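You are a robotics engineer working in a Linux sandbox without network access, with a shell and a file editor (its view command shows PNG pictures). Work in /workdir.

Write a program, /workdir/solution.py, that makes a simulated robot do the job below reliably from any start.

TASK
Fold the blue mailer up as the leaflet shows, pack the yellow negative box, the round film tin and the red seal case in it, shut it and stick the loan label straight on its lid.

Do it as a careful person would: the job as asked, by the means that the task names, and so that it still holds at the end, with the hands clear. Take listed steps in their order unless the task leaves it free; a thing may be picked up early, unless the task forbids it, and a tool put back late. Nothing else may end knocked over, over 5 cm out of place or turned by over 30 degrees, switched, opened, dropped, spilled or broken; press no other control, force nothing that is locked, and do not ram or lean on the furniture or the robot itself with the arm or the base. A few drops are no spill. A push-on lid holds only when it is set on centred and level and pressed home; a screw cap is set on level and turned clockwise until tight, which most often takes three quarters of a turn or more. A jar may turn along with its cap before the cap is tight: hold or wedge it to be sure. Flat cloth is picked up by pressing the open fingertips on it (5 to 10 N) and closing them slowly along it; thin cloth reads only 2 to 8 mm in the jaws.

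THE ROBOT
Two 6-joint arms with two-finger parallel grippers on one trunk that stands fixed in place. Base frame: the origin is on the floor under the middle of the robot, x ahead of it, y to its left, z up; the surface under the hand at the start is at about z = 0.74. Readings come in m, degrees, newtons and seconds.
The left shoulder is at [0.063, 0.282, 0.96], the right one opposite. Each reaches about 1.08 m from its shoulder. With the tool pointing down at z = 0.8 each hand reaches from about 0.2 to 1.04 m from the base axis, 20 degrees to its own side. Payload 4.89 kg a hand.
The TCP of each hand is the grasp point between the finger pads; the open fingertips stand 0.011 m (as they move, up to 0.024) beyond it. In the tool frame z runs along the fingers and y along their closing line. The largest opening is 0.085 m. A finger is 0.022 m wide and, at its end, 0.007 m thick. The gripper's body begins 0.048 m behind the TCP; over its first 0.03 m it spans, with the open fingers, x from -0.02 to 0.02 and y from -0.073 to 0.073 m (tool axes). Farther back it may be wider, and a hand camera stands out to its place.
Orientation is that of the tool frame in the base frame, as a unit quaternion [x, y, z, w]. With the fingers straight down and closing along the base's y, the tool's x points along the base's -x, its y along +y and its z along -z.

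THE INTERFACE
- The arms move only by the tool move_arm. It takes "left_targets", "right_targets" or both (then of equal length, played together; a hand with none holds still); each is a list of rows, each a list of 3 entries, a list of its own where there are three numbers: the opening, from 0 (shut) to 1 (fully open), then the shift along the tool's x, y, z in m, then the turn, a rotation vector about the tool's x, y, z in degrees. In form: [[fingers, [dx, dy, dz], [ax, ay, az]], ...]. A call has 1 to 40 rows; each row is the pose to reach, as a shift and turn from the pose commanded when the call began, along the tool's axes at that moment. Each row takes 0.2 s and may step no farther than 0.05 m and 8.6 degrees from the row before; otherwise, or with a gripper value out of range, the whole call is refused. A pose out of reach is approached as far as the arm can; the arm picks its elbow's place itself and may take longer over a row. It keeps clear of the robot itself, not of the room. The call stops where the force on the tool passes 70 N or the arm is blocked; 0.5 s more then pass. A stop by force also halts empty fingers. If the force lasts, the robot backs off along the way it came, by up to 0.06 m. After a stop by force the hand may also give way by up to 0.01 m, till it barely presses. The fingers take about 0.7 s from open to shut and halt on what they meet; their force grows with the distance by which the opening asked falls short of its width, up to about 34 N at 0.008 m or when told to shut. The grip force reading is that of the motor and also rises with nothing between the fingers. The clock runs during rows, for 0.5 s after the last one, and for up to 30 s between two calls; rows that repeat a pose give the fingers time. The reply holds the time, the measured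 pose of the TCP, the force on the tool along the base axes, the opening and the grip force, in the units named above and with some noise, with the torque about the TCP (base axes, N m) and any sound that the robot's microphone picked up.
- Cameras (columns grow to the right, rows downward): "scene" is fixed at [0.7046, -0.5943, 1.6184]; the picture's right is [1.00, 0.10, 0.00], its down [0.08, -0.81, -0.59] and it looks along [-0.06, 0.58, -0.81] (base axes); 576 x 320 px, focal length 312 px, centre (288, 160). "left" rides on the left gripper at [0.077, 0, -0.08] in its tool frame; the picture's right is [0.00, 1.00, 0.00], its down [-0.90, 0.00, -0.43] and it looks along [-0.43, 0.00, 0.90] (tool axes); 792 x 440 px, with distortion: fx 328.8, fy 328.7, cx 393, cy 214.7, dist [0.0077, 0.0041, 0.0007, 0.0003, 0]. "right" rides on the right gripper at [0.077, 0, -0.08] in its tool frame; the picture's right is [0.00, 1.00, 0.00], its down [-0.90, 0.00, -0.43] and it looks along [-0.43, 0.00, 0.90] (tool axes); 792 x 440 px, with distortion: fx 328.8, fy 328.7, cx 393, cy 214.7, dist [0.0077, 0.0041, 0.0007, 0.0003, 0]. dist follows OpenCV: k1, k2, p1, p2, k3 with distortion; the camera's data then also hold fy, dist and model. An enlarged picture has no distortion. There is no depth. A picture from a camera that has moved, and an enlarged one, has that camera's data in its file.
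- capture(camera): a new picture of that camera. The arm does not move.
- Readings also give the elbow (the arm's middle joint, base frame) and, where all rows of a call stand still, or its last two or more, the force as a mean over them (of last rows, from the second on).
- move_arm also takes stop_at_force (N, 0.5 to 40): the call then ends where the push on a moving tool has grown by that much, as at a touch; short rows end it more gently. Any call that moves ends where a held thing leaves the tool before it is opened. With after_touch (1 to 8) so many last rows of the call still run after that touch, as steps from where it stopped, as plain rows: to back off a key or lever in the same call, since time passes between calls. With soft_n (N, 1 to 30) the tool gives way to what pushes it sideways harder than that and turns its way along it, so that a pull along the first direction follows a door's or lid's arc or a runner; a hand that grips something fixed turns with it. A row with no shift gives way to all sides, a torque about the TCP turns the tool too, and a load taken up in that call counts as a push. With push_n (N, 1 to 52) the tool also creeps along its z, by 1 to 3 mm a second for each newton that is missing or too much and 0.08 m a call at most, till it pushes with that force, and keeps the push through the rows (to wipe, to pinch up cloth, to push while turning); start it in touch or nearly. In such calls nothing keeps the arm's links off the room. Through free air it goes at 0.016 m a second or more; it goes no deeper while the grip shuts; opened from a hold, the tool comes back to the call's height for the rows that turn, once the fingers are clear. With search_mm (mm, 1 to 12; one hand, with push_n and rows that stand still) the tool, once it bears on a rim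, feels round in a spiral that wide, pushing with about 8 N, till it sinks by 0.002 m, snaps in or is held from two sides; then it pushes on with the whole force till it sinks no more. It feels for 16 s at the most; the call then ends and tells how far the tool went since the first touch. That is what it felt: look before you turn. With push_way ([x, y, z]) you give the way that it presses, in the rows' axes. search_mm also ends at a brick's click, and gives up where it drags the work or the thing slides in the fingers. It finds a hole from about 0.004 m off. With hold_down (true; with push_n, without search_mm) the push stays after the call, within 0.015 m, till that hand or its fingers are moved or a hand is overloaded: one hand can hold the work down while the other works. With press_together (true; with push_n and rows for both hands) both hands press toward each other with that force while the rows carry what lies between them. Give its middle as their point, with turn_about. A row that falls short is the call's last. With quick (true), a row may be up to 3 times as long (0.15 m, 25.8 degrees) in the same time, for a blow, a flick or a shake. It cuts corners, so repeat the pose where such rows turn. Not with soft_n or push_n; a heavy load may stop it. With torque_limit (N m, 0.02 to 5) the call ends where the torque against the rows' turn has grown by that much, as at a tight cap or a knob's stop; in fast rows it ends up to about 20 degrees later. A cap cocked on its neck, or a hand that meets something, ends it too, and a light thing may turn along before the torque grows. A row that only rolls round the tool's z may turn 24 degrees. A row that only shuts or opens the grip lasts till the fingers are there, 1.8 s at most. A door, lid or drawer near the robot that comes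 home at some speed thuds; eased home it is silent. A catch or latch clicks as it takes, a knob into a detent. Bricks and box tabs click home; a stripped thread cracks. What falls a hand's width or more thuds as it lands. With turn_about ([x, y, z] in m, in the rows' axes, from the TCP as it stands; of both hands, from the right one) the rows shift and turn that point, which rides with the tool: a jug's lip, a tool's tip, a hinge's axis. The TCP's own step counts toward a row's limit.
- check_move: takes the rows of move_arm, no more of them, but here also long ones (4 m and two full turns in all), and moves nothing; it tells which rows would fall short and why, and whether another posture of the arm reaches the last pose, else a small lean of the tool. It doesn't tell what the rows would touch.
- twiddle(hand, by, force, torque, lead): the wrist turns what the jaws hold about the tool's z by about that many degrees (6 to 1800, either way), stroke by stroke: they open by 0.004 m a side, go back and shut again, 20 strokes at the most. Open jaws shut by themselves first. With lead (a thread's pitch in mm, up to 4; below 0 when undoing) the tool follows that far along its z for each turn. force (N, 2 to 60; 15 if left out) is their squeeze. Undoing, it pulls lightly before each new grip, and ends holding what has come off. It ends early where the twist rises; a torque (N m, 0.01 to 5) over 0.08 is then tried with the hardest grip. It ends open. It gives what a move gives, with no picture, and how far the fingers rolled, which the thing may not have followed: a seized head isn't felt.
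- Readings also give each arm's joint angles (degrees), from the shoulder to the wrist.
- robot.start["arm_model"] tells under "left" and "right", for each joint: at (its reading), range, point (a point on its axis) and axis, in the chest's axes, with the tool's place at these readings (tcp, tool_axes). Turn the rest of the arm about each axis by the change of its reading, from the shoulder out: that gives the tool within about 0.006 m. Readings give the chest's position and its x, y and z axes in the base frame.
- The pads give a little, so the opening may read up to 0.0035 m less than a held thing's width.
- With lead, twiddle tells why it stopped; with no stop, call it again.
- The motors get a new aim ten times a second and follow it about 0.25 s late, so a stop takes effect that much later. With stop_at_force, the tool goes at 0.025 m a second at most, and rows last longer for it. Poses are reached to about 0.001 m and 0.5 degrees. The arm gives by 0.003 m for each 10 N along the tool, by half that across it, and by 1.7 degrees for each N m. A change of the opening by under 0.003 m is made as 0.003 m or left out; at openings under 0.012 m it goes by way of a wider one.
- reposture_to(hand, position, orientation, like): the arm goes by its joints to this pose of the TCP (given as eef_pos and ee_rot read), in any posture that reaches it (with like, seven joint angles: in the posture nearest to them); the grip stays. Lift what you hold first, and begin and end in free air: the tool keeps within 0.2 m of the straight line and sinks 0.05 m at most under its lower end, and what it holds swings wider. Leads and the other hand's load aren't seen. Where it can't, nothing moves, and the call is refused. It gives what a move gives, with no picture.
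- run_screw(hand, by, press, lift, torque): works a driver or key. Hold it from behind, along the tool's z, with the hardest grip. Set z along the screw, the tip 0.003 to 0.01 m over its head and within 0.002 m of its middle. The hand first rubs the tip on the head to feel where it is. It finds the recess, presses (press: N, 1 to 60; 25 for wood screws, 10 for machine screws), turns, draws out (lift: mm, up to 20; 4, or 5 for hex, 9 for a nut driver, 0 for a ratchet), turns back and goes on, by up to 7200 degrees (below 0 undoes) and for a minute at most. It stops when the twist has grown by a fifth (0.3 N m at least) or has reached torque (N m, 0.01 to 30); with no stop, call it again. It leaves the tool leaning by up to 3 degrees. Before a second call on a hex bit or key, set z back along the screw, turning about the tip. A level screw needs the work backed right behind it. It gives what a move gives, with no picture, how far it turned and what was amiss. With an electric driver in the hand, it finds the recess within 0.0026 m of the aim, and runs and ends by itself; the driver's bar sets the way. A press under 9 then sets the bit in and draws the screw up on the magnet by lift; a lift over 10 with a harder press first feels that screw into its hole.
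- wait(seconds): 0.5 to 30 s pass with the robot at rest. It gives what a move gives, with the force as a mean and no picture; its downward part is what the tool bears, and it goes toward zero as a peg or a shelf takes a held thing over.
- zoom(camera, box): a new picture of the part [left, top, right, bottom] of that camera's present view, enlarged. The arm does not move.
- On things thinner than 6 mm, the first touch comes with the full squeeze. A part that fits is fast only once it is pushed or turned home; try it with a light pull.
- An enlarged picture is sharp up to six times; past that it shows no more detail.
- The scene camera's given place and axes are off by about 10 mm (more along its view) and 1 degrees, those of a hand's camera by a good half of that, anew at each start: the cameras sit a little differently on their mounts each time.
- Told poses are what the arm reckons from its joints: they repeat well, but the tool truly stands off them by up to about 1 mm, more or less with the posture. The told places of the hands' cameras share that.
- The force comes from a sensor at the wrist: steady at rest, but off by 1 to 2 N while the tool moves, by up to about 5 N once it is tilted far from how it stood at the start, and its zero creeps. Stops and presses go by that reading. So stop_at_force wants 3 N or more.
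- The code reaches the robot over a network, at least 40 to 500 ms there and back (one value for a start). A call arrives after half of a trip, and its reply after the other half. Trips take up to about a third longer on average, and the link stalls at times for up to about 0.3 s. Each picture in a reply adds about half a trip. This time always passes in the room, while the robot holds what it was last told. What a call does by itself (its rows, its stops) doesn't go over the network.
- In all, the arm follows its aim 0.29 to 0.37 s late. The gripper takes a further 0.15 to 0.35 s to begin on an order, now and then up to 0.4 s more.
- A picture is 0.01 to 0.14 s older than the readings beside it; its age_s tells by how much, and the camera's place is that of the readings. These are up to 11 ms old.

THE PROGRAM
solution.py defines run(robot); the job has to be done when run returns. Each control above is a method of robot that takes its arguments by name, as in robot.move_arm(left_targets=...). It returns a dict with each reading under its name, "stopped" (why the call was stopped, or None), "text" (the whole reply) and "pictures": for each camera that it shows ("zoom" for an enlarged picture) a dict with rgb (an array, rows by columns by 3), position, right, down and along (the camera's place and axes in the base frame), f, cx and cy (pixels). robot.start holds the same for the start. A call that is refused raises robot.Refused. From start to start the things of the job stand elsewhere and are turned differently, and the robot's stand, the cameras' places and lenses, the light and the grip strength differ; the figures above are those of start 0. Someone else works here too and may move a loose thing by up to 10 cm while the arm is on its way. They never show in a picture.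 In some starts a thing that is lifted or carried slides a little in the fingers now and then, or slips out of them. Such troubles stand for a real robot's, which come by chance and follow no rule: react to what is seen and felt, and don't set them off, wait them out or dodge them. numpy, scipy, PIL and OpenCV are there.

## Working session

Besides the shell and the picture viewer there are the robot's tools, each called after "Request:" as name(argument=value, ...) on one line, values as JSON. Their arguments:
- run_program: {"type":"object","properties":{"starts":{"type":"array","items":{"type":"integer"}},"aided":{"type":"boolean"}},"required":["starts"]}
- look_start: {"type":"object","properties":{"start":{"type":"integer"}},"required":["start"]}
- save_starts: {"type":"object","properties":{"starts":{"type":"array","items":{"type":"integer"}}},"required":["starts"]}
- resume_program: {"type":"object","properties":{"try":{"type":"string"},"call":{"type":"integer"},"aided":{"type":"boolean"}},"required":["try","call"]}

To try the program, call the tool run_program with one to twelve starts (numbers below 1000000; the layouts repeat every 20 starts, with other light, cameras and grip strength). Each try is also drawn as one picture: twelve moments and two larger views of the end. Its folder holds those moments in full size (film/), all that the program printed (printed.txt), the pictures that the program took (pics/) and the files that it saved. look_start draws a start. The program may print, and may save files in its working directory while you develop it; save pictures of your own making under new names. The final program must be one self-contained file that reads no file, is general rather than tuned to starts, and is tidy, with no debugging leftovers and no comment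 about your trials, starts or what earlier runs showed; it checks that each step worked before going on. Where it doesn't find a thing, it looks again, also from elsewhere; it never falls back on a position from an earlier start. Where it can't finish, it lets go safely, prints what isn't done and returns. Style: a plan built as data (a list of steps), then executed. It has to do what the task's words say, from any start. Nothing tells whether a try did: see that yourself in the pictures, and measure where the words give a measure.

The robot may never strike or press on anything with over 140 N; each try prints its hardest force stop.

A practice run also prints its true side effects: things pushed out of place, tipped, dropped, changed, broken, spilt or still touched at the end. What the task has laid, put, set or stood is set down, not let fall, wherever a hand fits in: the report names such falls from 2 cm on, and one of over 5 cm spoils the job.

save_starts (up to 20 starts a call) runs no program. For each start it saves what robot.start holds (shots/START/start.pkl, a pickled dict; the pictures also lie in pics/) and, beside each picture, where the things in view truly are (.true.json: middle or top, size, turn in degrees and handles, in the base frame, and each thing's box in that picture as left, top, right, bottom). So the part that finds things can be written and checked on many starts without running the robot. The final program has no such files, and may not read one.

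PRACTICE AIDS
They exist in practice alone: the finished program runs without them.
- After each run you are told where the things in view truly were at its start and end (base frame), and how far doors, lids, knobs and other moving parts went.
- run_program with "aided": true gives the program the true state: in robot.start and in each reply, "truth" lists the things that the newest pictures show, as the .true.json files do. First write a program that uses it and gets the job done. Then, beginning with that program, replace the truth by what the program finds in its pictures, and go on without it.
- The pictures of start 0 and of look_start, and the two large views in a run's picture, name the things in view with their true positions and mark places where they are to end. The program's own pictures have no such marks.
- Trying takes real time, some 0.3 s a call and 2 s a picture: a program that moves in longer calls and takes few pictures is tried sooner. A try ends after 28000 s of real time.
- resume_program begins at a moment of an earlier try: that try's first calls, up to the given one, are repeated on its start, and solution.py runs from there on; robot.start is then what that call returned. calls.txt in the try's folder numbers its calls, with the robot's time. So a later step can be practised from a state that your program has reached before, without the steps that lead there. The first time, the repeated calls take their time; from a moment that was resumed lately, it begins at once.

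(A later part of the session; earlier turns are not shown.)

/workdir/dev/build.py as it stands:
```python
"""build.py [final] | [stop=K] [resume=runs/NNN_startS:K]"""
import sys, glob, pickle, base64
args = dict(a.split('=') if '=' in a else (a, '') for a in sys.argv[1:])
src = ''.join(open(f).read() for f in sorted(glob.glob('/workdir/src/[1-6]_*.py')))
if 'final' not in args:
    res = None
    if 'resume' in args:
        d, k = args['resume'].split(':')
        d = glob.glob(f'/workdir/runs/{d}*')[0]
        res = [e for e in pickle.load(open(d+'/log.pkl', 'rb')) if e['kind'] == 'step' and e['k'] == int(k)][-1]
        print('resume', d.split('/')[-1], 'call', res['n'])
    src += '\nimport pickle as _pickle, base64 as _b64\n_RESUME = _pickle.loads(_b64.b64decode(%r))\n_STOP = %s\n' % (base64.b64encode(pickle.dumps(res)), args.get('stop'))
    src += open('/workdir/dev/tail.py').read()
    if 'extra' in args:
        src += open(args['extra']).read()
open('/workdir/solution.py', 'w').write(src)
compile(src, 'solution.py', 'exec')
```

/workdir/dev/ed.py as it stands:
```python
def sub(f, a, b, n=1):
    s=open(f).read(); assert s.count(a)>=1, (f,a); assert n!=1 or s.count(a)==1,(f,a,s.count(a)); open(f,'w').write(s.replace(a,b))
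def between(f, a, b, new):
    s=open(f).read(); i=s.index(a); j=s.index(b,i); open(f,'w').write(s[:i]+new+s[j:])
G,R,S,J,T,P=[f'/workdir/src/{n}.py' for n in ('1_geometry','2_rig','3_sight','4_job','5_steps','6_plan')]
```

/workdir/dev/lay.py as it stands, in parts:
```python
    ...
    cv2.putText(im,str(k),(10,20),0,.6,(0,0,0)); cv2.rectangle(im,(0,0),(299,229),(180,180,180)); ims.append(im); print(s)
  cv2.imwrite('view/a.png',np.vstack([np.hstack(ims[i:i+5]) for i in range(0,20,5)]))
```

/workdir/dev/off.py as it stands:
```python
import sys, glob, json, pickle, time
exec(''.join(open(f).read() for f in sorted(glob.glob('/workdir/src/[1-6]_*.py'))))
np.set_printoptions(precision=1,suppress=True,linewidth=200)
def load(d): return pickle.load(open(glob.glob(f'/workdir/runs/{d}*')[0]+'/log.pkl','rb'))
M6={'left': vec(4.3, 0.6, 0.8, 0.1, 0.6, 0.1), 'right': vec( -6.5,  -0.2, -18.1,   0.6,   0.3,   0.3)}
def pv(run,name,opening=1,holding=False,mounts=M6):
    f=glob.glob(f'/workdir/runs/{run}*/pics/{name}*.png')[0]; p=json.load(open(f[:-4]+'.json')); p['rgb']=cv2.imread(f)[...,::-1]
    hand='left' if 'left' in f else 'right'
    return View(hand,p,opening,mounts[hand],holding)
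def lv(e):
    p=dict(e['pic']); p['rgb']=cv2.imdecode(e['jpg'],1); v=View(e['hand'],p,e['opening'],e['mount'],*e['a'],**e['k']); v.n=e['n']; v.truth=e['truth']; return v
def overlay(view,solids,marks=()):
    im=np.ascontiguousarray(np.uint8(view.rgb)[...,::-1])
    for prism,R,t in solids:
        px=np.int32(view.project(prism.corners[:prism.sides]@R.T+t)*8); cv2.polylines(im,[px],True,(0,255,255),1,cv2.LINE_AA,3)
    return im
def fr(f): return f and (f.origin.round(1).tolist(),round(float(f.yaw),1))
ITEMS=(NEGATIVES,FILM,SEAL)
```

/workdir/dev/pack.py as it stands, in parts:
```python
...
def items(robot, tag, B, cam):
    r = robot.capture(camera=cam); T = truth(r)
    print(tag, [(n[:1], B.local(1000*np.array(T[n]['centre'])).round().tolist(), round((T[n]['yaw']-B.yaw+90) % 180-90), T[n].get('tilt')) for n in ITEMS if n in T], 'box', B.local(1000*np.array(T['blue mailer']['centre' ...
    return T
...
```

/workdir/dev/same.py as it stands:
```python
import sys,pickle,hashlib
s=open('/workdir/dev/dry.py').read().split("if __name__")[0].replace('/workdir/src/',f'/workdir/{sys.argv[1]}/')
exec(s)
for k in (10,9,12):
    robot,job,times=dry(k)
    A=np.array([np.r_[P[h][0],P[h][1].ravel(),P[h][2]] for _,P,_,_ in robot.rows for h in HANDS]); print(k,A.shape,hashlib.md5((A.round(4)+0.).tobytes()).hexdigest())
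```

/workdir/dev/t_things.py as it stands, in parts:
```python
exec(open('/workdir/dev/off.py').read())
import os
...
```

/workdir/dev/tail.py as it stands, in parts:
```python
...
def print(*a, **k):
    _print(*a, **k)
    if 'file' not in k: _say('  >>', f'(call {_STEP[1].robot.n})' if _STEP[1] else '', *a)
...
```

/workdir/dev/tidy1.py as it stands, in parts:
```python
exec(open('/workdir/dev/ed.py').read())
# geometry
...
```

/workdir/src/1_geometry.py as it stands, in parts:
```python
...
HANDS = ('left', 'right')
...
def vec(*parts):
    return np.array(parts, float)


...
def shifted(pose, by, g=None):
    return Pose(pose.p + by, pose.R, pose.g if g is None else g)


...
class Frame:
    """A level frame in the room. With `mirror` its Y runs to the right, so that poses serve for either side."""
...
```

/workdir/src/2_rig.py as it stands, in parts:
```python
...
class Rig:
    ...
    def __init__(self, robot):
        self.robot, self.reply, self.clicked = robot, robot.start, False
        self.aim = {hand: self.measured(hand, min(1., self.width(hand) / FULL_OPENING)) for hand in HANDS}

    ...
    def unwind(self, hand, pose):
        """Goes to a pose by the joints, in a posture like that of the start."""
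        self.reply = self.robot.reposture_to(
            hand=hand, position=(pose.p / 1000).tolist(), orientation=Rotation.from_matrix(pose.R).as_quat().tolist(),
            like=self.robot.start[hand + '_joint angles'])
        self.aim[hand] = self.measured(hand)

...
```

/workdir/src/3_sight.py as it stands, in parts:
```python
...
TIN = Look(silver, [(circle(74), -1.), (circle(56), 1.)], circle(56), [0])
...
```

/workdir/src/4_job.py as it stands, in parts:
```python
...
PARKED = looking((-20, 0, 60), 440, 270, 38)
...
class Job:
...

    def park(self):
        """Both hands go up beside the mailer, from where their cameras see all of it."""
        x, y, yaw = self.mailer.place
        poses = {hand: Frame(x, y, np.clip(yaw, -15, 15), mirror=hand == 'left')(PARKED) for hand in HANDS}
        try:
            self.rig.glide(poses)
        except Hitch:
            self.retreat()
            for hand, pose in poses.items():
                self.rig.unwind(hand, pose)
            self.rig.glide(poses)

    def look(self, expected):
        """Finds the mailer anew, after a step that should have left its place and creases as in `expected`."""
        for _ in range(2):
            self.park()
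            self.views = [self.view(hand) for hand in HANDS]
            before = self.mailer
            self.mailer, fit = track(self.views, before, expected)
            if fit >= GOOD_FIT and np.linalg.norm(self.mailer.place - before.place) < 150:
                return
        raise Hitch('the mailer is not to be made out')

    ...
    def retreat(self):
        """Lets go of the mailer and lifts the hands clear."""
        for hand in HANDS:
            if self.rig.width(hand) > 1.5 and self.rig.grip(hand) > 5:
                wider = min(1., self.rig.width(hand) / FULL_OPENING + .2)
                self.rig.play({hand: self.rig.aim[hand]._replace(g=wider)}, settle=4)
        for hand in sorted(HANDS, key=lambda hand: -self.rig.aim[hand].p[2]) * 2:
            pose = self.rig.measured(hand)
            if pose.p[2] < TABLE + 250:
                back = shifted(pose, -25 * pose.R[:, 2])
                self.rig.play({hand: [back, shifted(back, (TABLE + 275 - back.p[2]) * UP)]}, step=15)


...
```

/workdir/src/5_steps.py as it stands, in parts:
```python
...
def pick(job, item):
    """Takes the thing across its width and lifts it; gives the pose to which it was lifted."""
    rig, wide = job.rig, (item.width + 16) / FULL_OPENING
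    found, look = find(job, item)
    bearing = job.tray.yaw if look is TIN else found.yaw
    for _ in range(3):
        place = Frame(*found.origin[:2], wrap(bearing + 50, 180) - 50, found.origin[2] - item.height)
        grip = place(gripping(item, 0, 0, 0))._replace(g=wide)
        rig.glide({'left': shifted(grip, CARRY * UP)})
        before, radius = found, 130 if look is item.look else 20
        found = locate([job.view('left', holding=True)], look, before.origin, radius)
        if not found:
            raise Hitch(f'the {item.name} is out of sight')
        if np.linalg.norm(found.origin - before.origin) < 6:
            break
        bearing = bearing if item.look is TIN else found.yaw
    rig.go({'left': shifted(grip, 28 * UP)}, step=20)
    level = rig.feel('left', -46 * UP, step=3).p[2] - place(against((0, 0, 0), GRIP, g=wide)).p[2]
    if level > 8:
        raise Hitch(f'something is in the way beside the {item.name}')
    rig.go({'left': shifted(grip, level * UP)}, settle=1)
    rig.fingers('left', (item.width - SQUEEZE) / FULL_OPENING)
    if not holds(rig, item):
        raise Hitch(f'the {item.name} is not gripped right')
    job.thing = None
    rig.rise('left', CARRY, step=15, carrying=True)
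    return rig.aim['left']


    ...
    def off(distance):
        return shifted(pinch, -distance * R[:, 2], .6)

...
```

```bash
cd /workdir && python3 - <<'E'
exec(open('/workdir/dev/off.py').read())
ims=[]
for run,n0 in (('058_start340',251),('058_start352',281)):
    L=load(run)
    for e in L:
        if e['kind']=='play' and n0-2<=e['n'][0]<=n0+1: print(run,e['n'],e['measured']['left'][0],e['why'])
    V={e['n']:e for e in L if e['kind']=='view'}
    k=[e for e in L if e['kind']=='step' and e['k']==13][0]['n']
    ns=[max(n for n in V if n<n0),[n for n in V if n>n0][3],k-1]
    for n in ns:
        im=cv2.imdecode(V[n]['jpg'],1)[...,::-1].copy(); cv2.putText(im,f'{run[-3:]} {n}',(10,40),0,1.2,(0,0,255),3); ims.append(cv2.resize(im,(528,293)))
cv2.imwrite('view/a.png',np.vstack([np.hstack(ims[i:i+3]) for i in (0,3)]))
E
```

```text
058_start340 (249, 249) [618.4 327.9 769.7] None
058_start340 (250, 250) [618.4 327.9 769.9] None
058_start340 (251, 251) [618.1 328.  832. ] stopped in row 5 (left hand): the held thing left the tool; the commanded pose is now the measured one
058_start340 (252, 252) [ 617.9  336.6 1015.2] None
058_start352 (279, 279) [458.3 352.2 776.4] None
058_start352 (280, 280) [458.4 352.  776.8] None
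058_start352 (281, 281) [457.6 351.8 846.8] stopped in row 5 (left hand): the held thing left the tool; the commanded pose is now the measured one
058_start352 (282, 282) [ 457.   360.4 1015.1] None
```

View /workdir/view/a.png

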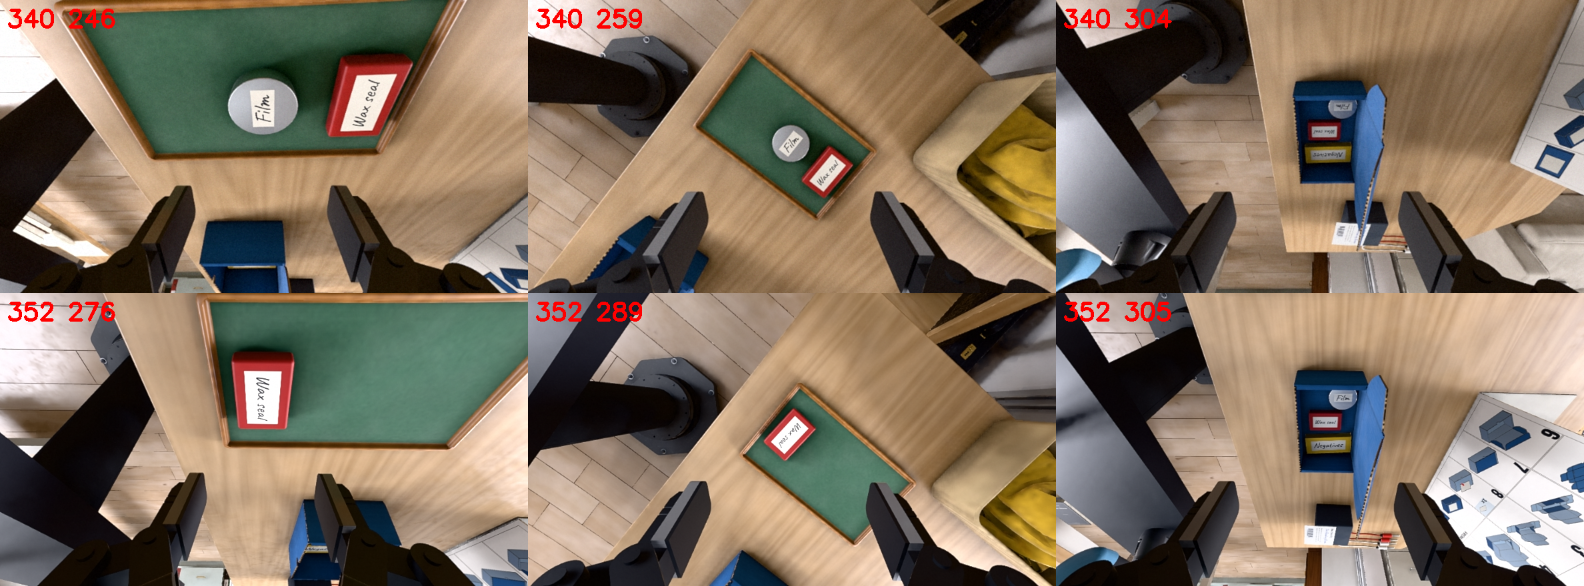

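```bash
cd /workdir && python3 - <<'E'
exec(open('/workdir/dev/ed.py').read())
sub(J,'''    def park(self):
        """Both hands go up beside the mailer, from where their cameras see all of it."""
        x, y, yaw = self.mailer.place
        poses = {hand: Frame(x, y, np.clip(yaw, -15, 15), mirror=hand == 'left')(PARKED) for hand in HANDS}
''','''    def park(self, pose=PARKED):
        """Both hands go up beside the mailer, from where their cameras see all of it."""
        x, y, yaw = self.mailer.place
        poses = {hand: Frame(x, y, np.clip(yaw, -15, 15), mirror=hand == 'left')(pose) for hand in HANDS}
''')
sub(J,'''            for hand, pose in poses.items():
                self.rig.unwind(hand, pose)
''','''            for hand in HANDS:
                self.rig.unwind(hand, poses[hand])
''')
sub(J,'''        for _ in range(2):
            self.park()
''','''        for pose in (PARKED, PARKED, shifted(PARKED, vec(-60, -20, 30))):
            self.park(pose)
''')
sub(T,"""    bearing = job.tray.yaw if look is TIN else found.yaw
""","""    bearing = job.tray.yaw - 60 * (job.tries // 2) if look is TIN else found.yaw
""")
E
python3 dev/same.py src && python3 dev/build.py
```

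```text
10 (6106, 13) e8970242dcbf384725a80f4a24ef2bba
9 (6122, 13) 0799959ff1a32e8abd980e36090d2b54
12 (6282, 13) 1ba502fb577aaefe9afe7a90df1b05c8
```

Request:
run_program(starts=[7421,15002,88111,4054,620315,9936,271838,5559,31410,77709,123412,900005])

```text
start 7421: the program ran to its end; ended at 951 s after 385 calls; force stops 0; side effects: none; picture: runs/059_start7421/film.png
truly, at the start (base frame, m): blue mailer middle [0.696, 0.064, 0.741], turned -53.0 degrees; yellow negative box middle [0.77, 0.395, 0.753], turned -90.0 degrees; blue mailer inside top [0.7, 0.066, 0.743], turned -53.0 degrees; round film tin middle [0.689, 0.395, 0.753], turned -90.0 degrees; red seal case middle [0.608, 0.395, 0.753], turned -90.0 degrees; loan label middle [0.739, -0.297, 0.815], turned -84.0 degrees; pine loan tray middle [0.69, 0.395, 0.745], turned -90.0 degrees; blue mailer front wall middle [0.622, 0.008, 0.741], turned to 0.0 degrees (shut 90.0, open 0.0); blue mailer right front ear middle [0.702, -0.097, 0.741], turned to -0.0 degrees (shut 90.0, open 0.0); blue mailer left inner wall middle [0.572, 0.232, 0.741], turned to 0.0 degrees (shut 90.0, open 0.0); blue mailer left wall top middle [0.592, 0.204, 0.741], turned to 0.0 degrees (shut 90.0, open 0.0); blue mailer left back ear middle [0.691, 0.225, 0.741], turned to 0.0 degrees (shut 90.0, open 0.0); blue mailer left lid wing middle [0.773, 0.271, 0.741], turned to 0.0 degrees (shut 90.0, open 0.0); blue mailer left front ear middle [0.544, 0.115, 0.741], turned to -0.0 degrees (shut 90.0, open 0.0); blue mailer right outer wall middle [0.78, -0.049, 0.741], turned to 0.0 degrees (shut 90.0, open 0.0); label feeder middle [0.775, -0.293, 0.777], turned -84.0 degrees
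truly, at the end (base frame, m): loan label middle [0.641, 0.018, 0.804], turned -90.0 degrees; blue mailer right wall top middle [0.641, -0.071, 0.805], turned to 81.7 degrees (shut 90.0, open 0.0); blue mailer left wall top middle [0.636, 0.139, 0.805], turned to 85.9 degrees (shut 90.0, open 0.0); blue mailer left lid wing middle [0.637, 0.131, 0.779], turned to 90.1 degrees (shut 90.0, open 0.0); blue mailer right lid wing middle [0.642, -0.063, 0.779], turned to 89.9 degrees (shut 90.0, open 0.0); blue mailer left outer wall middle [0.636, 0.142, 0.773], turned to 89.6 degrees (shut 90.0, open 0.0); blue mailer right outer wall middle [0.641, -0.075, 0.773], turned to 89.6 degrees (shut 90.0, open 0.0); blue mailer right inner wall middle [0.641, -0.068, 0.774], turned to 97.6 degrees (shut 90.0, open 0.0); blue mailer left inner wall middle [0.636, 0.135, 0.774], turned to 93.4 degrees (shut 90.0, open 0.0); blue mailer lid middle [0.639, 0.034, 0.802], turned to 91.5 degrees (shut 90.0, open 0.0); blue mailer front wall middle [0.577, 0.032, 0.773], turned to 89.4 degrees (shut 90.0, open 0.0); blue mailer tuck flap middle [0.58, 0.032, 0.772], turned to 88.1 degrees (shut 90.0, open 0.0); blue mailer back wall middle [0.7, 0.035, 0.773], turned to 90.7 degrees (shut 90.0, open 0.0); label feeder middle [0.775, -0.293, 0.777], turned -84.0 degrees; pine loan tray middle [0.69, 0.395, 0.745], turned -90.0 degrees
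truly, parts that move: blue mailer front wall turns from 90 (shut) to 0 (open) degrees: 0 at the start, 0 to 157 on the way, 89.4 at the end; blue mailer right front ear turns from 90 (shut) to 0 (open) degrees: -0 at the start, -64.6 to 172 on the way, 89.5 at the end; blue mailer left inner wall turns from 90 (shut) to 0 (open) degrees: 0 at the start, 0 to 140.5 on the way, 93.4 at the end; blue mailer left wall top turns from 90 (shut) to 0 (open) degrees: 0 at the start, -0.8 to 87.3 on the way, 85.9 at the end; blue mailer left back ear turns from 90 (shut) to 0 (open) degrees: 0 at the start, -61.3 to 167.9 on the way, 89.6 at the end; blue mailer left lid wing turns from 90 (shut) to 0 (open) degrees: 0 at the start, 0 to 172 on the way, 90.1 at the end; blue mailer left front ear turns from 90 (shut) to 0 (open) degrees: -0 at the start, -65.4 to 172 on the way, 89.5 at the end; blue mailer right outer wall turns from 90 (shut) to 0 (open) degrees: 0 at the start, 0 to 90.5 on the way, 89.6 at the end
All done.

start 15002: the program ran to its end; ended at 1081 s after 405 calls; force stops 0; side effects: none; picture: runs/059_start15002/film.png
truly, at the start (base frame, m): blue mailer middle [0.551, -0.099, 0.741], turned -109.0 degrees; yellow negative box middle [0.67, 0.245, 0.753], turned -90.0 degrees; blue mailer inside top [0.555, -0.1, 0.743], turned -109.0 degrees; round film tin middle [0.589, 0.245, 0.753], turned -90.0 degrees; red seal case middle [0.508, 0.245, 0.753], turned -90.0 degrees; loan label middle [0.625, -0.392, 0.815], turned -126.0 degrees; blue mailer right outer wall middle [0.506, -0.231, 0.741], turned to 0.0 degrees (shut 90.0, open 0.0); blue mailer right wall top middle [0.494, -0.264, 0.741], turned to 0.0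 degrees (shut 90.0, open 0.0); blue mailer right back ear middle [0.595, -0.254, 0.741], turned to 0.0 degrees (shut 90.0, open 0.0); blue mailer right front ear middle [0.421, -0.194, 0.741], turned to -0.0 degrees (shut 90.0, open 0.0); blue mailer right inner wall middle [0.483, -0.297, 0.741], turned to 0.0 degrees (shut 90.0, open 0.0); blue mailer back wall middle [0.639, -0.129, 0.741], turned to 0.0 degrees (shut 90.0, open 0.0); blue mailer front wall middle [0.463, -0.069, 0.741], turned to 0.0 degrees (shut 90.0, open 0.0); pine loan tray middle [0.59, 0.245, 0.745], turned -90.0 degrees; blue mailer right lid wing middle [0.687, -0.273, 0.741], turned to 0.0 degrees (shut 90.0, open 0.0); blue mailer lid middle [0.725, -0.159, 0.741], turned to 0.0 degrees (shut 90.0, open 0.0)
truly, at the end (base frame, m): loan label middle [0.597, -0.132, 0.804], turned -90.0 degrees; blue mailer left wall top middle [0.593, -0.009, 0.805], turned to 79.2 degrees (shut 90.0, open 0.0); blue mailer right wall top middle [0.595, -0.22, 0.805], turned to 82.0 degrees (shut 90.0, open 0.0); blue mailer left lid wing middle [0.594, -0.018, 0.779], turned to 91.2 degrees (shut 90.0, open 0.0); blue mailer right lid wing middle [0.595, -0.211, 0.779], turned to 91.5 degrees (shut 90.0, open 0.0); blue mailer left outer wall middle [0.593, -0.006, 0.773], turned to 89.7 degrees (shut 90.0, open 0.0); blue mailer left inner wall middle [0.593, -0.013, 0.775], turned to 100.1 degrees (shut 90.0, open 0.0); blue mailer right outer wall middle [0.595, -0.223, 0.773], turned to 89.6 degrees (shut 90.0, open 0.0); blue mailer right inner wall middle [0.595, -0.216, 0.774], turned to 97.3 degrees (shut 90.0, open 0.0); blue mailer lid middle [0.595, -0.114, 0.802], turned to 91.5 degrees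 (shut 90.0, open 0.0); label feeder middle [0.647, -0.414, 0.777], turned -120.0 degrees; blue mailer front wall middle [0.532, -0.115, 0.773], turned to 89.4 degrees (shut 90.0, open 0.0); blue mailer tuck flap middle [0.535, -0.115, 0.772], turned to 88.1 degrees (shut 90.0, open 0.0); blue mailer back wall middle [0.655, -0.114, 0.773], turned to 90.7 degrees (shut 90.0, open 0.0); pine loan tray middle [0.59, 0.245, 0.745], turned -90.0 degrees
truly, parts that move: blue mailer right outer wall turns from 90 (shut) to 0 (open) degrees: 0 at the start, 0 to 90.5 on the way, 89.6 at the end; blue mailer right wall top turns from 90 (shut) to 0 (open) degrees: 0 at the start, -0.7 to 83.3 on the way, 82 at the end; blue mailer right back ear turns from 90 (shut) to 0 (open) degrees: 0 at the start, -61.8 to 170.6 on the way, 89.6 at the end; blue mailer right front ear turns from 90 (shut) to 0 (open) degrees: -0 at the start, -63.2 to 172 on the way, 89.5 at the end; blue mailer right inner wall turns from 90 (shut) to 0 (open) degrees: 0 at the start, 0 to 141.1 on the way, 97.3 at the end; blue mailer back wall turns from 90 (shut) to 0 (open) degrees: 0 at the start, 0 to 155.9 on the way, 90.7 at the end; blue mailer front wall turns from 90 (shut) to 0 (open) degrees: 0 at the start, 0 to 157.3 on the way, 89.4 at the end; blue mailer right lid wing turns from 90 (shut) to 0 (open) degrees: 0 at the start, 0 to 172 on the way, 91.5 at the end
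All done.

start 88111: the program ran to its end; ended at 1042 s after 403 calls; force stops 0; side effects: none; picture: runs/059_start88111/film.png
truly, at the start (base frame, m): blue mailer middle [0.552, 0.132, 0.741], turned -122.0 degrees; yellow negative box middle [0.502, 0.542, 0.753], turned 11.0 degrees; blue mailer inside top [0.555, 0.13, 0.743], turned -122.0 degrees; round film tin middle [0.516, 0.462, 0.753], turned 11.0 degrees; red seal case middle [0.531, 0.382, 0.753], turned 11.0 degrees; loan label middle [0.592, -0.265, 0.815], turned -97.0 degrees; pine loan tray middle [0.516, 0.463, 0.745], turned 11.0 degrees; blue mailer right back ear middle [0.559, -0.029, 0.741], turned to 0.0 degrees (shut 90.0, open 0.0); blue mailer right outer wall middle [0.478, 0.013, 0.741], turned to 0.0 degrees (shut 90.0, open 0.0); blue mailer back wall middle [0.631, 0.082, 0.741], turned to 0.0 degrees (shut 90.0, open 0.0); blue mailer right wall top middle [0.459, -0.017, 0.741], turned to 0.0 degrees (shut 90.0, open 0.0); blue mailer right lid wing middle [0.645, -0.069, 0.741], turned to 0.0 degrees (shut 90.0, open 0.0); blue mailer right inner wall middle [0.441, -0.046, 0.741], turned to 0.0 degrees (shut 90.0, open 0.0); blue mailer left inner wall middle [0.662, 0.309, 0.741], turned to 0.0 degrees (shut 90.0, open 0.0); blue mailer lid middle [0.708, 0.034, 0.741], turned to 0.0 degrees (shut 90.0, open 0.0); blue mailer left front ear middle [0.544, 0.293, 0.741], turned to -0.0 degrees (shut 90.0, open 0.0)
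truly, at the end (base frame, m): loan label middle [0.594, 0.045, 0.804], turned -90.0 degrees; blue mailer right wall top middle [0.594, -0.045, 0.805], turned to 80.6 degrees (shut 90.0, open 0.0); blue mailer left wall top middle [0.594, 0.165, 0.805], turned to 84.4 degrees (shut 90.0, open 0.0); blue mailer right lid wing middle [0.594, -0.037, 0.779], turned to 90.9 degrees (shut 90.0, open 0.0); blue mailer left lid wing middle [0.595, 0.157, 0.779], turned to 91.0 degrees (shut 90.0, open 0.0); blue mailer right outer wall middle [0.594, -0.048, 0.773], turned to 89.6 degrees (shut 90.0, open 0.0); blue mailer right inner wall middle [0.594, -0.041, 0.775], turned to 98.7 degrees (shut 90.0, open 0.0); blue mailer left outer wall middle [0.594, 0.169, 0.773], turned to 89.6 degrees (shut 90.0, open 0.0); blue mailer left inner wall middle [0.594, 0.161, 0.774], turned to 95.0 degrees (shut 90.0, open 0.0); blue mailer lid middle [0.595, 0.06, 0.802], turned to 91.5 degrees (shut 90.0, open 0.0); label feeder middle [0.628, -0.269, 0.777], turned -97.0 degrees; blue mailer front wall middle [0.532, 0.06, 0.773], turned to 89.4 degrees (shut 90.0, open 0.0); blue mailer tuck flap middle [0.535, 0.06, 0.772], turned to 88.1 degrees (shut 90.0, open 0.0); blue mailer back wall middle [0.655, 0.06, 0.773], turned to 90.7 degrees (shut 90.0, open 0.0); pine loan tray middle [0.516, 0.463, 0.745], turned 11.0 degrees
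truly, parts that move: blue mailer right back ear turns from 90 (shut) to 0 (open) degrees: 0 at the start, -60.4 to 167.8 on the way, 89.6 at the end; blue mailer right outer wall turns from 90 (shut) to 0 (open) degrees: 0 at the start, 0 to 90.5 on the way, 89.6 at the end; blue mailer back wall turns from 90 (shut) to 0 (open) degrees: 0 at the start, 0 to 155.5 on the way, 90.7 at the end; blue mailer right wall top turns from 90 (shut) to 0 (open) degrees: 0 at the start, -0.7 to 81.8 on the way, 80.6 at the end; blue mailer right lid wing turns from 90 (shut) to 0 (open) degrees: 0 at the start, 0 to 172 on the way, 90.9 at the end; blue mailer right inner wall turns from 90 (shut) to 0 (open) degrees: 0 at the start, 0 to 140.7 on the way, 98.7 at the end; blue mailer left inner wall turns from 90 (shut) to 0 (open) degrees: 0 at the start, 0 to 139.1 on the way, 95 at the end; blue mailer lid turns from 90 (shut) to 0 (open) degrees: 0 at the start, -43 to 91.5 on the way, 91.5 at the end
All done.

start 4054: the program ran to its end; ended at 1012 s after 383 calls; force stops 0; side effects: none; picture: runs/059_start4054/film.png
truly, at the start (base frame, m): blue mailer middle [0.561, -0.051, 0.741], turned -138.0 degrees; yellow negative box middle [0.62, 0.245, 0.753], turned -90.0 degrees; blue mailer inside top [0.564, -0.054, 0.743], turned -138.0 degrees; round film tin middle [0.539, 0.245, 0.753], turned -90.0 degrees; red seal case middle [0.458, 0.245, 0.753], turned -90.0 degrees; loan label middle [0.555, -0.467, 0.815], turned -84.0 degrees; small yellow t-shirt middle [0.799, 0.403, 0.783], its own corners (two of the hem, then the upper outer ends) [[0.736, 0.415, 0.747], [0.815, 0.427, 0.747], [0.822, 0.335, 0.766], [0.743, 0.46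, 0.746]], the middle of its top edge [0.89, 0.349, 0.746], 15% lying open; small linen hamper middle [0.795, 0.402, 0.785], turned -90.0 degrees; pine loan tray middle [0.54, 0.245, 0.745], turned -90.0 degrees; blue mailer right lid wing middle [0.597, -0.269, 0.741], turned to 0.0 degrees (shut 90.0, open 0.0); blue mailer right back ear middle [0.525, -0.208, 0.741], turned to 0.0 degrees (shut 90.0, open 0.0); blue mailer left front ear middle [0.597, 0.106, 0.741], turned to -0.0 degrees (shut 90.0, open 0.0); blue mailer lid middle [0.685, -0.187, 0.741], turned to 0.0 degrees (shut 90.0, open 0.0); blue mailer back wall middle [0.624, -0.12, 0.741], turned to -0.0 degrees (shut 90.0, open 0.0); blue mailer left inner wall middle [0.716, 0.09, 0.741], turned to 0.0 degrees (shut 90.0, open 0.0); blue mailer tuck flap middle [0.744, -0.252, 0.741], turned to -0.0 degrees (shut 90.0, open 0.0)
truly, at the end (base frame, m): loan label middle [0.583, -0.095, 0.804], turned -90.0 degrees; blue mailer left wall top middle [0.582, 0.025, 0.805], turned to 85.0 degrees (shut 90.0, open 0.0); blue mailer right wall top middle [0.58, -0.185, 0.805], turned to 84.9 degrees (shut 90.0, open 0.0); blue mailer left lid wing middle [0.583, 0.017, 0.779], turned to 90.8 degrees (shut 90.0, open 0.0); blue mailer right lid wing middle [0.581, -0.177, 0.779], turned to 90.8 degrees (shut 90.0, open 0.0); blue mailer left outer wall middle [0.582, 0.029, 0.773], turned to 89.6 degrees (shut 90.0, open 0.0); blue mailer right outer wall middle [0.58, -0.188, 0.773], turned to 89.6 degrees (shut 90.0, open 0.0); blue mailer left inner wall middle [0.582, 0.022, 0.774], turned to 94.3 degrees (shut 90.0, open 0.0); blue mailer right inner wall middle [0.58, -0.181, 0.774], turned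 to 94.4 degrees (shut 90.0, open 0.0); blue mailer lid middle [0.582, -0.08, 0.802], turned to 91.5 degrees (shut 90.0, open 0.0); blue mailer front wall middle [0.519, -0.079, 0.773], turned to 89.4 degrees (shut 90.0, open 0.0); blue mailer tuck flap middle [0.522, -0.079, 0.772], turned to 88.1 degrees (shut 90.0, open 0.0); blue mailer back wall middle [0.642, -0.08, 0.773], turned to 90.7 degrees (shut 90.0, open 0.0); label feeder middle [0.592, -0.463, 0.777], turned -84.0 degrees; pine loan tray middle [0.539, 0.245, 0.745], turned -90.0 degrees
truly, parts that move: blue mailer right lid wing turns from 90 (shut) to 0 (open) degrees: 0 at the start, 0 to 172 on the way, 90.8 at the end; blue mailer right back ear turns from 90 (shut) to 0 (open) degrees: 0 at the start, -62.6 to 170 on the way, 89.6 at the end; blue mailer left front ear turns from 90 (shut) to 0 (open) degrees: -0 at the start, -66.3 to 172 on the way, 89.5 at the end; blue mailer lid turns from 90 (shut) to 0 (open) degrees: 0 at the start, -43.4 to 91.5 on the way, 91.5 at the end; blue mailer back wall turns from 90 (shut) to 0 (open) degrees: -0 at the start, -0 to 156.2 on the way, 90.7 at the end; blue mailer left inner wall turns from 90 (shut) to 0 (open) degrees: 0 at the start, 0 to 138.7 on the way, 94.3 at the end; blue mailer tuck flap turns from 90 (shut) to 0 (open) degrees: -0 at the start, -0 to 108.9 on the way, 88.1 at the end; blue mailer left wall top turns from 90 (shut) to 0 (open) degrees: 0 at the start, -0.7 to 86.3 on the way, 85 at the end
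All done.

start 620315: the program ran to its end; ended at 986 s after 373 calls; force stops 0; side effects: none; picture: runs/059_start620315/film.png
truly, at the start (base frame, m): blue mailer middle [0.566, -0.048, 0.741], turned -102.0 degrees; yellow negative box middle [0.708, 0.273, 0.753], turned -92.0 degrees; blue mailer inside top [0.57, -0.049, 0.743], turned -102.0 degrees; round film tin middle [0.627, 0.276, 0.753], turned -92.0 degrees; red seal case middle [0.546, 0.279, 0.753], turned -92.0 degrees; loan label middle [0.537, -0.405, 0.815], turned -94.0 degrees; small yellow t-shirt middle [0.798, 0.453, 0.783], its own corners (two of the hem, then the upper outer ends) [[0.736, 0.465, 0.747], [0.815, 0.478, 0.747], [0.822, 0.385, 0.766], [0.743, 0.51, 0.746]], the middle of its top edge [0.889, 0.399, 0.746], 15% lying open; pine loan tray middle [0.628, 0.276, 0.745], turned -92.0 degrees; small linen hamper middle [0.795, 0.452, 0.785], turned -90.0 degrees; blue mailer right outer wall middle [0.537, -0.185, 0.741], turned to 0.0 degrees (shut 90.0, open 0.0); blue mailer right wall top middle [0.53, -0.219, 0.741], turned to 0.0 degrees (shut 90.0, open 0.0); blue mailer right inner wall middle [0.523, -0.253, 0.741], turned to 0.0 degrees (shut 90.0, open 0.0); blue mailer right front ear middle [0.449, -0.159, 0.741], turned to -0.0 degrees (shut 90.0, open 0.0); blue mailer right back ear middle [0.629, -0.196, 0.741], turned to 0.0 degrees (shut 90.0, open 0.0); blue mailer front wall middle [0.476, -0.029, 0.741], turned to 0.0 degrees (shut 90.0, open 0.0); blue mailer back wall middle [0.658, -0.067, 0.741], turned to 0.0 degrees (shut 90.0, open 0.0)
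truly, at the end (base frame, m): loan label middle [0.674, -0.109, 0.804], turned -91.0 degrees; blue mailer right wall top middle [0.67, -0.198, 0.805], turned to 86.8 degrees (shut 90.0, open 0.0); blue mailer left wall top middle [0.671, 0.013, 0.805], turned to 84.5 degrees (shut 90.0, open 0.0); blue mailer right lid wing middle [0.671, -0.189, 0.779], turned to 90.5 degrees (shut 90.0, open 0.0); blue mailer left lid wing middle [0.672, 0.004, 0.779], turned to 90.7 degrees (shut 90.0, open 0.0); blue mailer right outer wall middle [0.67, -0.201, 0.773], turned to 89.6 degrees (shut 90.0, open 0.0); blue mailer left outer wall middle [0.671, 0.016, 0.773], turned to 89.6 degrees (shut 90.0, open 0.0); blue mailer right inner wall middle [0.67, -0.194, 0.774], turned to 92.5 degrees (shut 90.0, open 0.0); blue mailer left inner wall middle [0.671, 0.009, 0.774], turned to 94.8 degrees (shut 90.0, open 0.0); blue mailer lid middle [0.671, -0.093, 0.802], turned to 91.5 degrees (shut 90.0, open 0.0); label feeder middle [0.573, -0.408, 0.777], turned -94.0 degrees; blue mailer front wall middle [0.609, -0.092, 0.773], turned to 89.4 degrees (shut 90.0, open 0.0); blue mailer tuck flap middle [0.612, -0.092, 0.772], turned to 88.1 degrees (shut 90.0, open 0.0); blue mailer back wall middle [0.732, -0.093, 0.773], turned to 90.7 degrees (shut 90.0, open 0.0); pine loan tray middle [0.628, 0.276, 0.745], turned -92.0 degrees; mailer leaflet middle [0.983, -0.038, 0.873], turned -83.0 degrees
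truly, parts that move: blue mailer right outer wall turns from 90 (shut) to 0 (open) degrees: 0 at the start, 0 to 90.5 on the way, 89.6 at the end; blue mailer right wall top turns from 90 (shut) to 0 (open) degrees: 0 at the start, 0 to 88.2 on the way, 86.8 at the end; blue mailer right inner wall turns from 90 (shut) to 0 (open) degrees: 0 at the start, 0 to 141 on the way, 92.5 at the end; blue mailer right front ear turns from 90 (shut) to 0 (open) degrees: -0 at the start, -64.3 to 172 on the way, 89.5 at the end; blue mailer right back ear turns from 90 (shut) to 0 (open) degrees: 0 at the start, -60.3 to 170.4 on the way, 89.6 at the end; blue mailer front wall turns from 90 (shut) to 0 (open) degrees: 0 at the start, 0 to 157.6 on the way, 89.4 at the end; blue mailer back wall turns from 90 (shut) to 0 (open) degrees: 0 at the start, 0 to 155.4 on the way, 90.7 at the end; blue mailer left inner wall turns from 90 (shut) to 0 (open) degrees: 0 at the start, 0 to 138 on the way, 94.8 at the end
All done.

start 9936: the program ran to its end; ended at 1156 s after 389 calls; force stops 0; side effects: none; picture: runs/059_start9936/film.png
truly, at the start (base frame, m): blue mailer middle [0.681, -0.129, 0.741], turned -74.0 degrees; yellow negative box middle [0.82, 0.245, 0.753], turned -90.0 degrees; blue mailer inside top [0.685, -0.128, 0.743], turned -74.0 degrees; round film tin middle [0.739, 0.245, 0.753], turned -90.0 degrees; red seal case middle [0.658, 0.245, 0.753], turned -90.0 degrees; loan label middle [0.72, -0.472, 0.815], turned -103.0 degrees; label feeder middle [0.756, -0.481, 0.777], turned -103.0 degrees; blue mailer right inner wall middle [0.738, -0.33, 0.741], turned to 0.0 degrees (shut 90.0, open 0.0); blue mailer right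 wall top middle [0.729, -0.297, 0.741], turned to 0.0 degrees (shut 90.0, open 0.0); blue mailer right outer wall middle [0.719, -0.264, 0.741], turned to 0.0 degrees (shut 90.0, open 0.0); blue mailer right front ear middle [0.629, -0.281, 0.741], turned to -0.0 degrees (shut 90.0, open 0.0); blue mailer right back ear middle [0.806, -0.231, 0.741], turned to 0.0 degrees (shut 90.0, open 0.0); blue mailer left inner wall middle [0.624, 0.072, 0.741], turned to 0.0 degrees (shut 90.0, open 0.0); pine loan tray middle [0.74, 0.245, 0.745], turned -90.0 degrees; blue mailer front wall middle [0.592, -0.154, 0.741], turned to 0.0 degrees (shut 90.0, open 0.0); blue mailer left wall top middle [0.633, 0.039, 0.741], turned to 0.0 degrees (shut 90.0, open 0.0)
truly, at the end (base frame, m): loan label middle [0.654, -0.119, 0.804], turned -89.0 degrees; blue mailer left wall top middle [0.653, 0.006, 0.805], turned to 83.8 degrees (shut 90.0, open 0.0); blue mailer right wall top middle [0.655, -0.204, 0.805], turned to 80.5 degrees (shut 90.0, open 0.0); blue mailer left lid wing middle [0.654, -0.003, 0.779], turned to 92.1 degrees (shut 90.0, open 0.0); blue mailer right lid wing middle [0.656, -0.195, 0.779], turned to 92.3 degrees (shut 90.0, open 0.0); blue mailer left outer wall middle [0.653, 0.009, 0.773], turned to 89.6 degrees (shut 90.0, open 0.0); blue mailer left inner wall middle [0.653, 0.002, 0.774], turned to 95.5 degrees (shut 90.0, open 0.0); blue mailer right outer wall middle [0.655, -0.208, 0.773], turned to 89.6 degrees (shut 90.0, open 0.0); blue mailer right inner wall middle [0.655, -0.201, 0.775], turned to 98.7 degrees (shut 90.0, open 0.0); blue mailer lid middle [0.655, -0.099, 0.802], turned to 91.5 degrees (shut 90.0, open 0.0); blue mailer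 front wall middle [0.592, -0.1, 0.773], turned to 89.4 degrees (shut 90.0, open 0.0); blue mailer tuck flap middle [0.595, -0.1, 0.772], turned to 88.1 degrees (shut 90.0, open 0.0); blue mailer back wall middle [0.715, -0.099, 0.773], turned to 90.7 degrees (shut 90.0, open 0.0); label feeder middle [0.756, -0.481, 0.777], turned -103.0 degrees; pine loan tray middle [0.739, 0.245, 0.745], turned -90.0 degrees
truly, parts that move: blue mailer right inner wall turns from 90 (shut) to 0 (open) degrees: 0 at the start, 0 to 140.9 on the way, 98.7 at the end; blue mailer right wall top turns from 90 (shut) to 0 (open) degrees: 0 at the start, -0.6 to 81.9 on the way, 80.5 at the end; blue mailer right outer wall turns from 90 (shut) to 0 (open) degrees: 0 at the start, 0 to 90.5 on the way, 89.6 at the end; blue mailer right front ear turns from 90 (shut) to 0 (open) degrees: -0 at the start, -63.5 to 172 on the way, 89.6 at the end; blue mailer right back ear turns from 90 (shut) to 0 (open) degrees: 0 at the start, -58.6 to 167.5 on the way, 89.6 at the end; blue mailer left inner wall turns from 90 (shut) to 0 (open) degrees: 0 at the start, 0 to 138.8 on the way, 95.5 at the end; blue mailer front wall turns from 90 (shut) to 0 (open) degrees: 0 at the start, 0 to 157.1 on the way, 89.4 at the end; blue mailer left wall top turns from 90 (shut) to 0 (open) degrees: 0 at the start, -0.6 to 85.1 on the way, 83.8 at the end
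All done.

start 271838: the program ran to its end; ended at 1093 s after 399 calls; force stops 0; side effects: none; picture: runs/059_start271838/film.png
truly, at the start (base frame, m): blue mailer middle [0.524, 0.107, 0.741], turned -77.0 degrees; yellow negative box middle [0.477, 0.47, 0.753], turned 77.0 degrees; blue mailer inside top [0.528, 0.108, 0.743], turned -77.0 degrees; round film tin middle [0.556, 0.451, 0.753], turned 77.0 degrees; red seal case middle [0.635, 0.432, 0.753], turned 77.0 degrees; loan label middle [0.574, -0.29, 0.815], turned -65.0 degrees; pine loan tray middle [0.555, 0.451, 0.745], turned 77.0 degrees; blue mailer left inner wall middle [0.477, 0.311, 0.741], turned to 0.0 degrees (shut 90.0, open 0.0); blue mailer right outer wall middle [0.555, -0.029, 0.741], turned to 0.0 degrees (shut 90.0, open 0.0); blue mailer right wall top middle [0.563, -0.063, 0.741], turned to 0.0 degrees (shut 90.0, open 0.0); blue mailer right back ear middle [0.643, -0.001, 0.741], turned to 0.0 degrees (shut 90.0, open 0.0); blue mailer right inner wall middle [0.57, -0.096, 0.741], turned to 0.0 degrees (shut 90.0, open 0.0); blue mailer left wall top middle [0.485, 0.278, 0.741], turned to 0.0 degrees (shut 90.0, open 0.0); blue mailer right front ear middle [0.464, -0.042, 0.741], turned to -0.0 degrees (shut 90.0, open 0.0); blue mailer back wall middle [0.614, 0.128, 0.741], turned to 0.0 degrees (shut 90.0, open 0.0); blue mailer front wall middle [0.433, 0.087, 0.741], turned to 0.0 degrees (shut 90.0, open 0.0)
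truly, at the end (base frame, m): loan label middle [0.588, 0.099, 0.804], turned -91.0 degrees; blue mailer left wall top middle [0.584, 0.22, 0.805], turned to 80.5 degrees (shut 90.0, open 0.0); blue mailer right wall top middle [0.583, 0.01, 0.805], turned to 82.2 degrees (shut 90.0, open 0.0); blue mailer left lid wing middle [0.585, 0.211, 0.779], turned to 91.0 degrees (shut 90.0, open 0.0); blue mailer right lid wing middle [0.584, 0.018, 0.779], turned to 91.1 degrees (shut 90.0, open 0.0); blue mailer left outer wall middle [0.584, 0.223, 0.773], turned to 89.6 degrees (shut 90.0, open 0.0); blue mailer left inner wall middle [0.584, 0.216, 0.775], turned to 98.7 degrees (shut 90.0, open 0.0); blue mailer right outer wall middle [0.583, 0.006, 0.773], turned to 89.6 degrees (shut 90.0, open 0.0); blue mailer right inner wall middle [0.583, 0.013, 0.774], turned to 97.1 degrees (shut 90.0, open 0.0); blue mailer lid middle [0.585, 0.115, 0.802], turned to 91.5 degrees (shut 90.0, open 0.0); blue mailer front wall middle [0.522, 0.115, 0.773], turned to 89.4 degrees (shut 90.0, open 0.0); blue mailer tuck flap middle [0.525, 0.115, 0.772], turned to 88.1 degrees (shut 90.0, open 0.0); blue mailer back wall middle [0.645, 0.114, 0.773], turned to 90.7 degrees (shut 90.0, open 0.0); label feeder middle [0.608, -0.275, 0.777], turned -65.0 degrees; pine loan tray middle [0.555, 0.451, 0.745], turned 77.0 degrees
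truly, parts that move: blue mailer left inner wall turns from 90 (shut) to 0 (open) degrees: 0 at the start, 0 to 139.9 on the way, 98.7 at the end; blue mailer right outer wall turns from 90 (shut) to 0 (open) degrees: 0 at the start, 0 to 90.5 on the way, 89.6 at the end; blue mailer right wall top turns from 90 (shut) to 0 (open) degrees: 0 at the start, -0.8 to 83.5 on the way, 82.2 at the end; blue mailer right back ear turns from 90 (shut) to 0 (open) degrees: 0 at the start, -33.1 to 169.2 on the way, 89.6 at the end; blue mailer right inner wall turns from 90 (shut) to 0 (open) degrees: 0 at the start, 0 to 140.6 on the way, 97.1 at the end; blue mailer left wall top turns from 90 (shut) to 0 (open) degrees: 0 at the start, -0.6 to 81.9 on the way, 80.5 at the end; blue mailer right front ear turns from 90 (shut) to 0 (open) degrees: -0 at the start, -65.3 to 172 on the way, 89.5 at the end; blue mailer back wall turns from 90 (shut) to 0 (open) degrees: 0 at the start, 0 to 155.6 on the way, 90.7 at the end
Hitch in "fold the front wall up": the edge has slipped off the finger
All done.

start 5559: the program ran to its end; ended at 1036 s after 407 calls; force stops 0; side effects: none; picture: runs/059_start5559/film.png
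truly, at the start (base frame, m): blue mailer middle [0.661, 0.099, 0.741], turned -98.0 degrees; yellow negative box middle [0.659, 0.569, 0.753], turned 7.0 degrees; blue mailer inside top [0.665, 0.099, 0.743], turned -98.0 degrees; round film tin middle [0.669, 0.489, 0.753], turned 7.0 degrees; red seal case middle [0.679, 0.408, 0.753], turned 7.0 degrees; loan label middle [0.674, -0.244, 0.815], turned -74.0 degrees; blue mailer right front ear middle [0.552, -0.019, 0.741], turned to -0.0 degrees (shut 90.0, open 0.0); blue mailer right wall top middle [0.637, -0.074, 0.741], turned to 0.0 degrees (shut 90.0, open 0.0); blue mailer right outer wall middle [0.641, -0.039, 0.741], turned to 0.0 degrees (shut 90.0, open 0.0); blue mailer right inner wall middle [0.632, -0.108, 0.741], turned to 0.0 degrees (shut 90.0, open 0.0); blue mailer front wall middle [0.569, 0.112, 0.741], turned to 0.0 degrees (shut 90.0, open 0.0); blue mailer right back ear middle [0.733, -0.045, 0.741], turned to 0.0 degrees (shut 90.0, open 0.0); label feeder middle [0.71, -0.233, 0.777], turned -74.0 degrees; pine loan tray middle [0.669, 0.49, 0.745], turned 7.0 degrees; blue mailer back wall middle [0.753, 0.086, 0.741], turned to 0.0 degrees (shut 90.0, open 0.0); blue mailer right lid wing middle [0.828, -0.046, 0.741], turned to 0.0 degrees (shut 90.0, open 0.0)
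truly, at the end (base frame, m): loan label middle [0.646, 0.122, 0.804], turned -90.0 degrees; blue mailer left wall top middle [0.643, 0.244, 0.805], turned to 80.0 degrees (shut 90.0, open 0.0); blue mailer right wall top middle [0.647, 0.034, 0.805], turned to 79.3 degrees (shut 90.0, open 0.0); blue mailer left lid wing middle [0.644, 0.236, 0.779], turned to 90.8 degrees (shut 90.0, open 0.0); blue mailer right lid wing middle [0.647, 0.042, 0.779], turned to 90.9 degrees (shut 90.0, open 0.0); blue mailer left outer wall middle [0.643, 0.247, 0.773], turned to 89.6 degrees (shut 90.0, open 0.0); blue mailer left inner wall middle [0.643, 0.24, 0.775], turned to 99.3 degrees (shut 90.0, open 0.0); blue mailer right outer wall middle [0.647, 0.03, 0.773], turned to 89.7 degrees (shut 90.0, open 0.0); blue mailer right inner wall middle [0.647, 0.038, 0.775], turned to 99.9 degrees (shut 90.0, open 0.0); blue mailer lid middle [0.646, 0.139, 0.802], turned to 91.5 degrees (shut 90.0, open 0.0); blue mailer front wall middle [0.583, 0.138, 0.773], turned to 89.4 degrees (shut 90.0, open 0.0); blue mailer tuck flap middle [0.586, 0.138, 0.772], turned to 88.1 degrees (shut 90.0, open 0.0); blue mailer back wall middle [0.706, 0.14, 0.773], turned to 90.7 degrees (shut 90.0, open 0.0); label feeder middle [0.71, -0.234, 0.777], turned -74.0 degrees; pine loan tray middle [0.669, 0.489, 0.745], turned 7.0 degrees
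truly, parts that move: blue mailer right front ear turns from 90 (shut) to 0 (open) degrees: -0 at the start, -63.2 to 172 on the way, 89.6 at the end; blue mailer right wall top turns from 90 (shut) to 0 (open) degrees: 0 at the start, -0.8 to 80.5 on the way, 79.3 at the end; blue mailer right outer wall turns from 90 (shut) to 0 (open) degrees: 0 at the start, 0 to 90.5 on the way, 89.7 at the end; blue mailer right inner wall turns from 90 (shut) to 0 (open) degrees: 0 at the start, 0 to 140.9 on the way, 99.9 at the end; blue mailer front wall turns from 90 (shut) to 0 (open) degrees: 0 at the start, 0 to 156.6 on the way, 89.4 at the end; blue mailer right back ear turns from 90 (shut) to 0 (open) degrees: 0 at the start, -33.2 to 170.2 on the way, 89.6 at the end; blue mailer back wall turns from 90 (shut) to 0 (open) degrees: 0 at the start, 0 to 155.7 on the way, 90.7 at the end; blue mailer right lid wing turns from 90 (shut) to 0 (open) degrees: 0 at the start, 0 to 172 on the way, 90.9 at the end
Hitch in "pack the red seal case": stopped in row 6 (left hand): the held thing left the tool; the commanded pose is now the measured one
All done.

start 31410: the program ran to its end; ended at 1088 s after 410 calls; force stops 0; side effects: none; picture: runs/059_start31410/film.png
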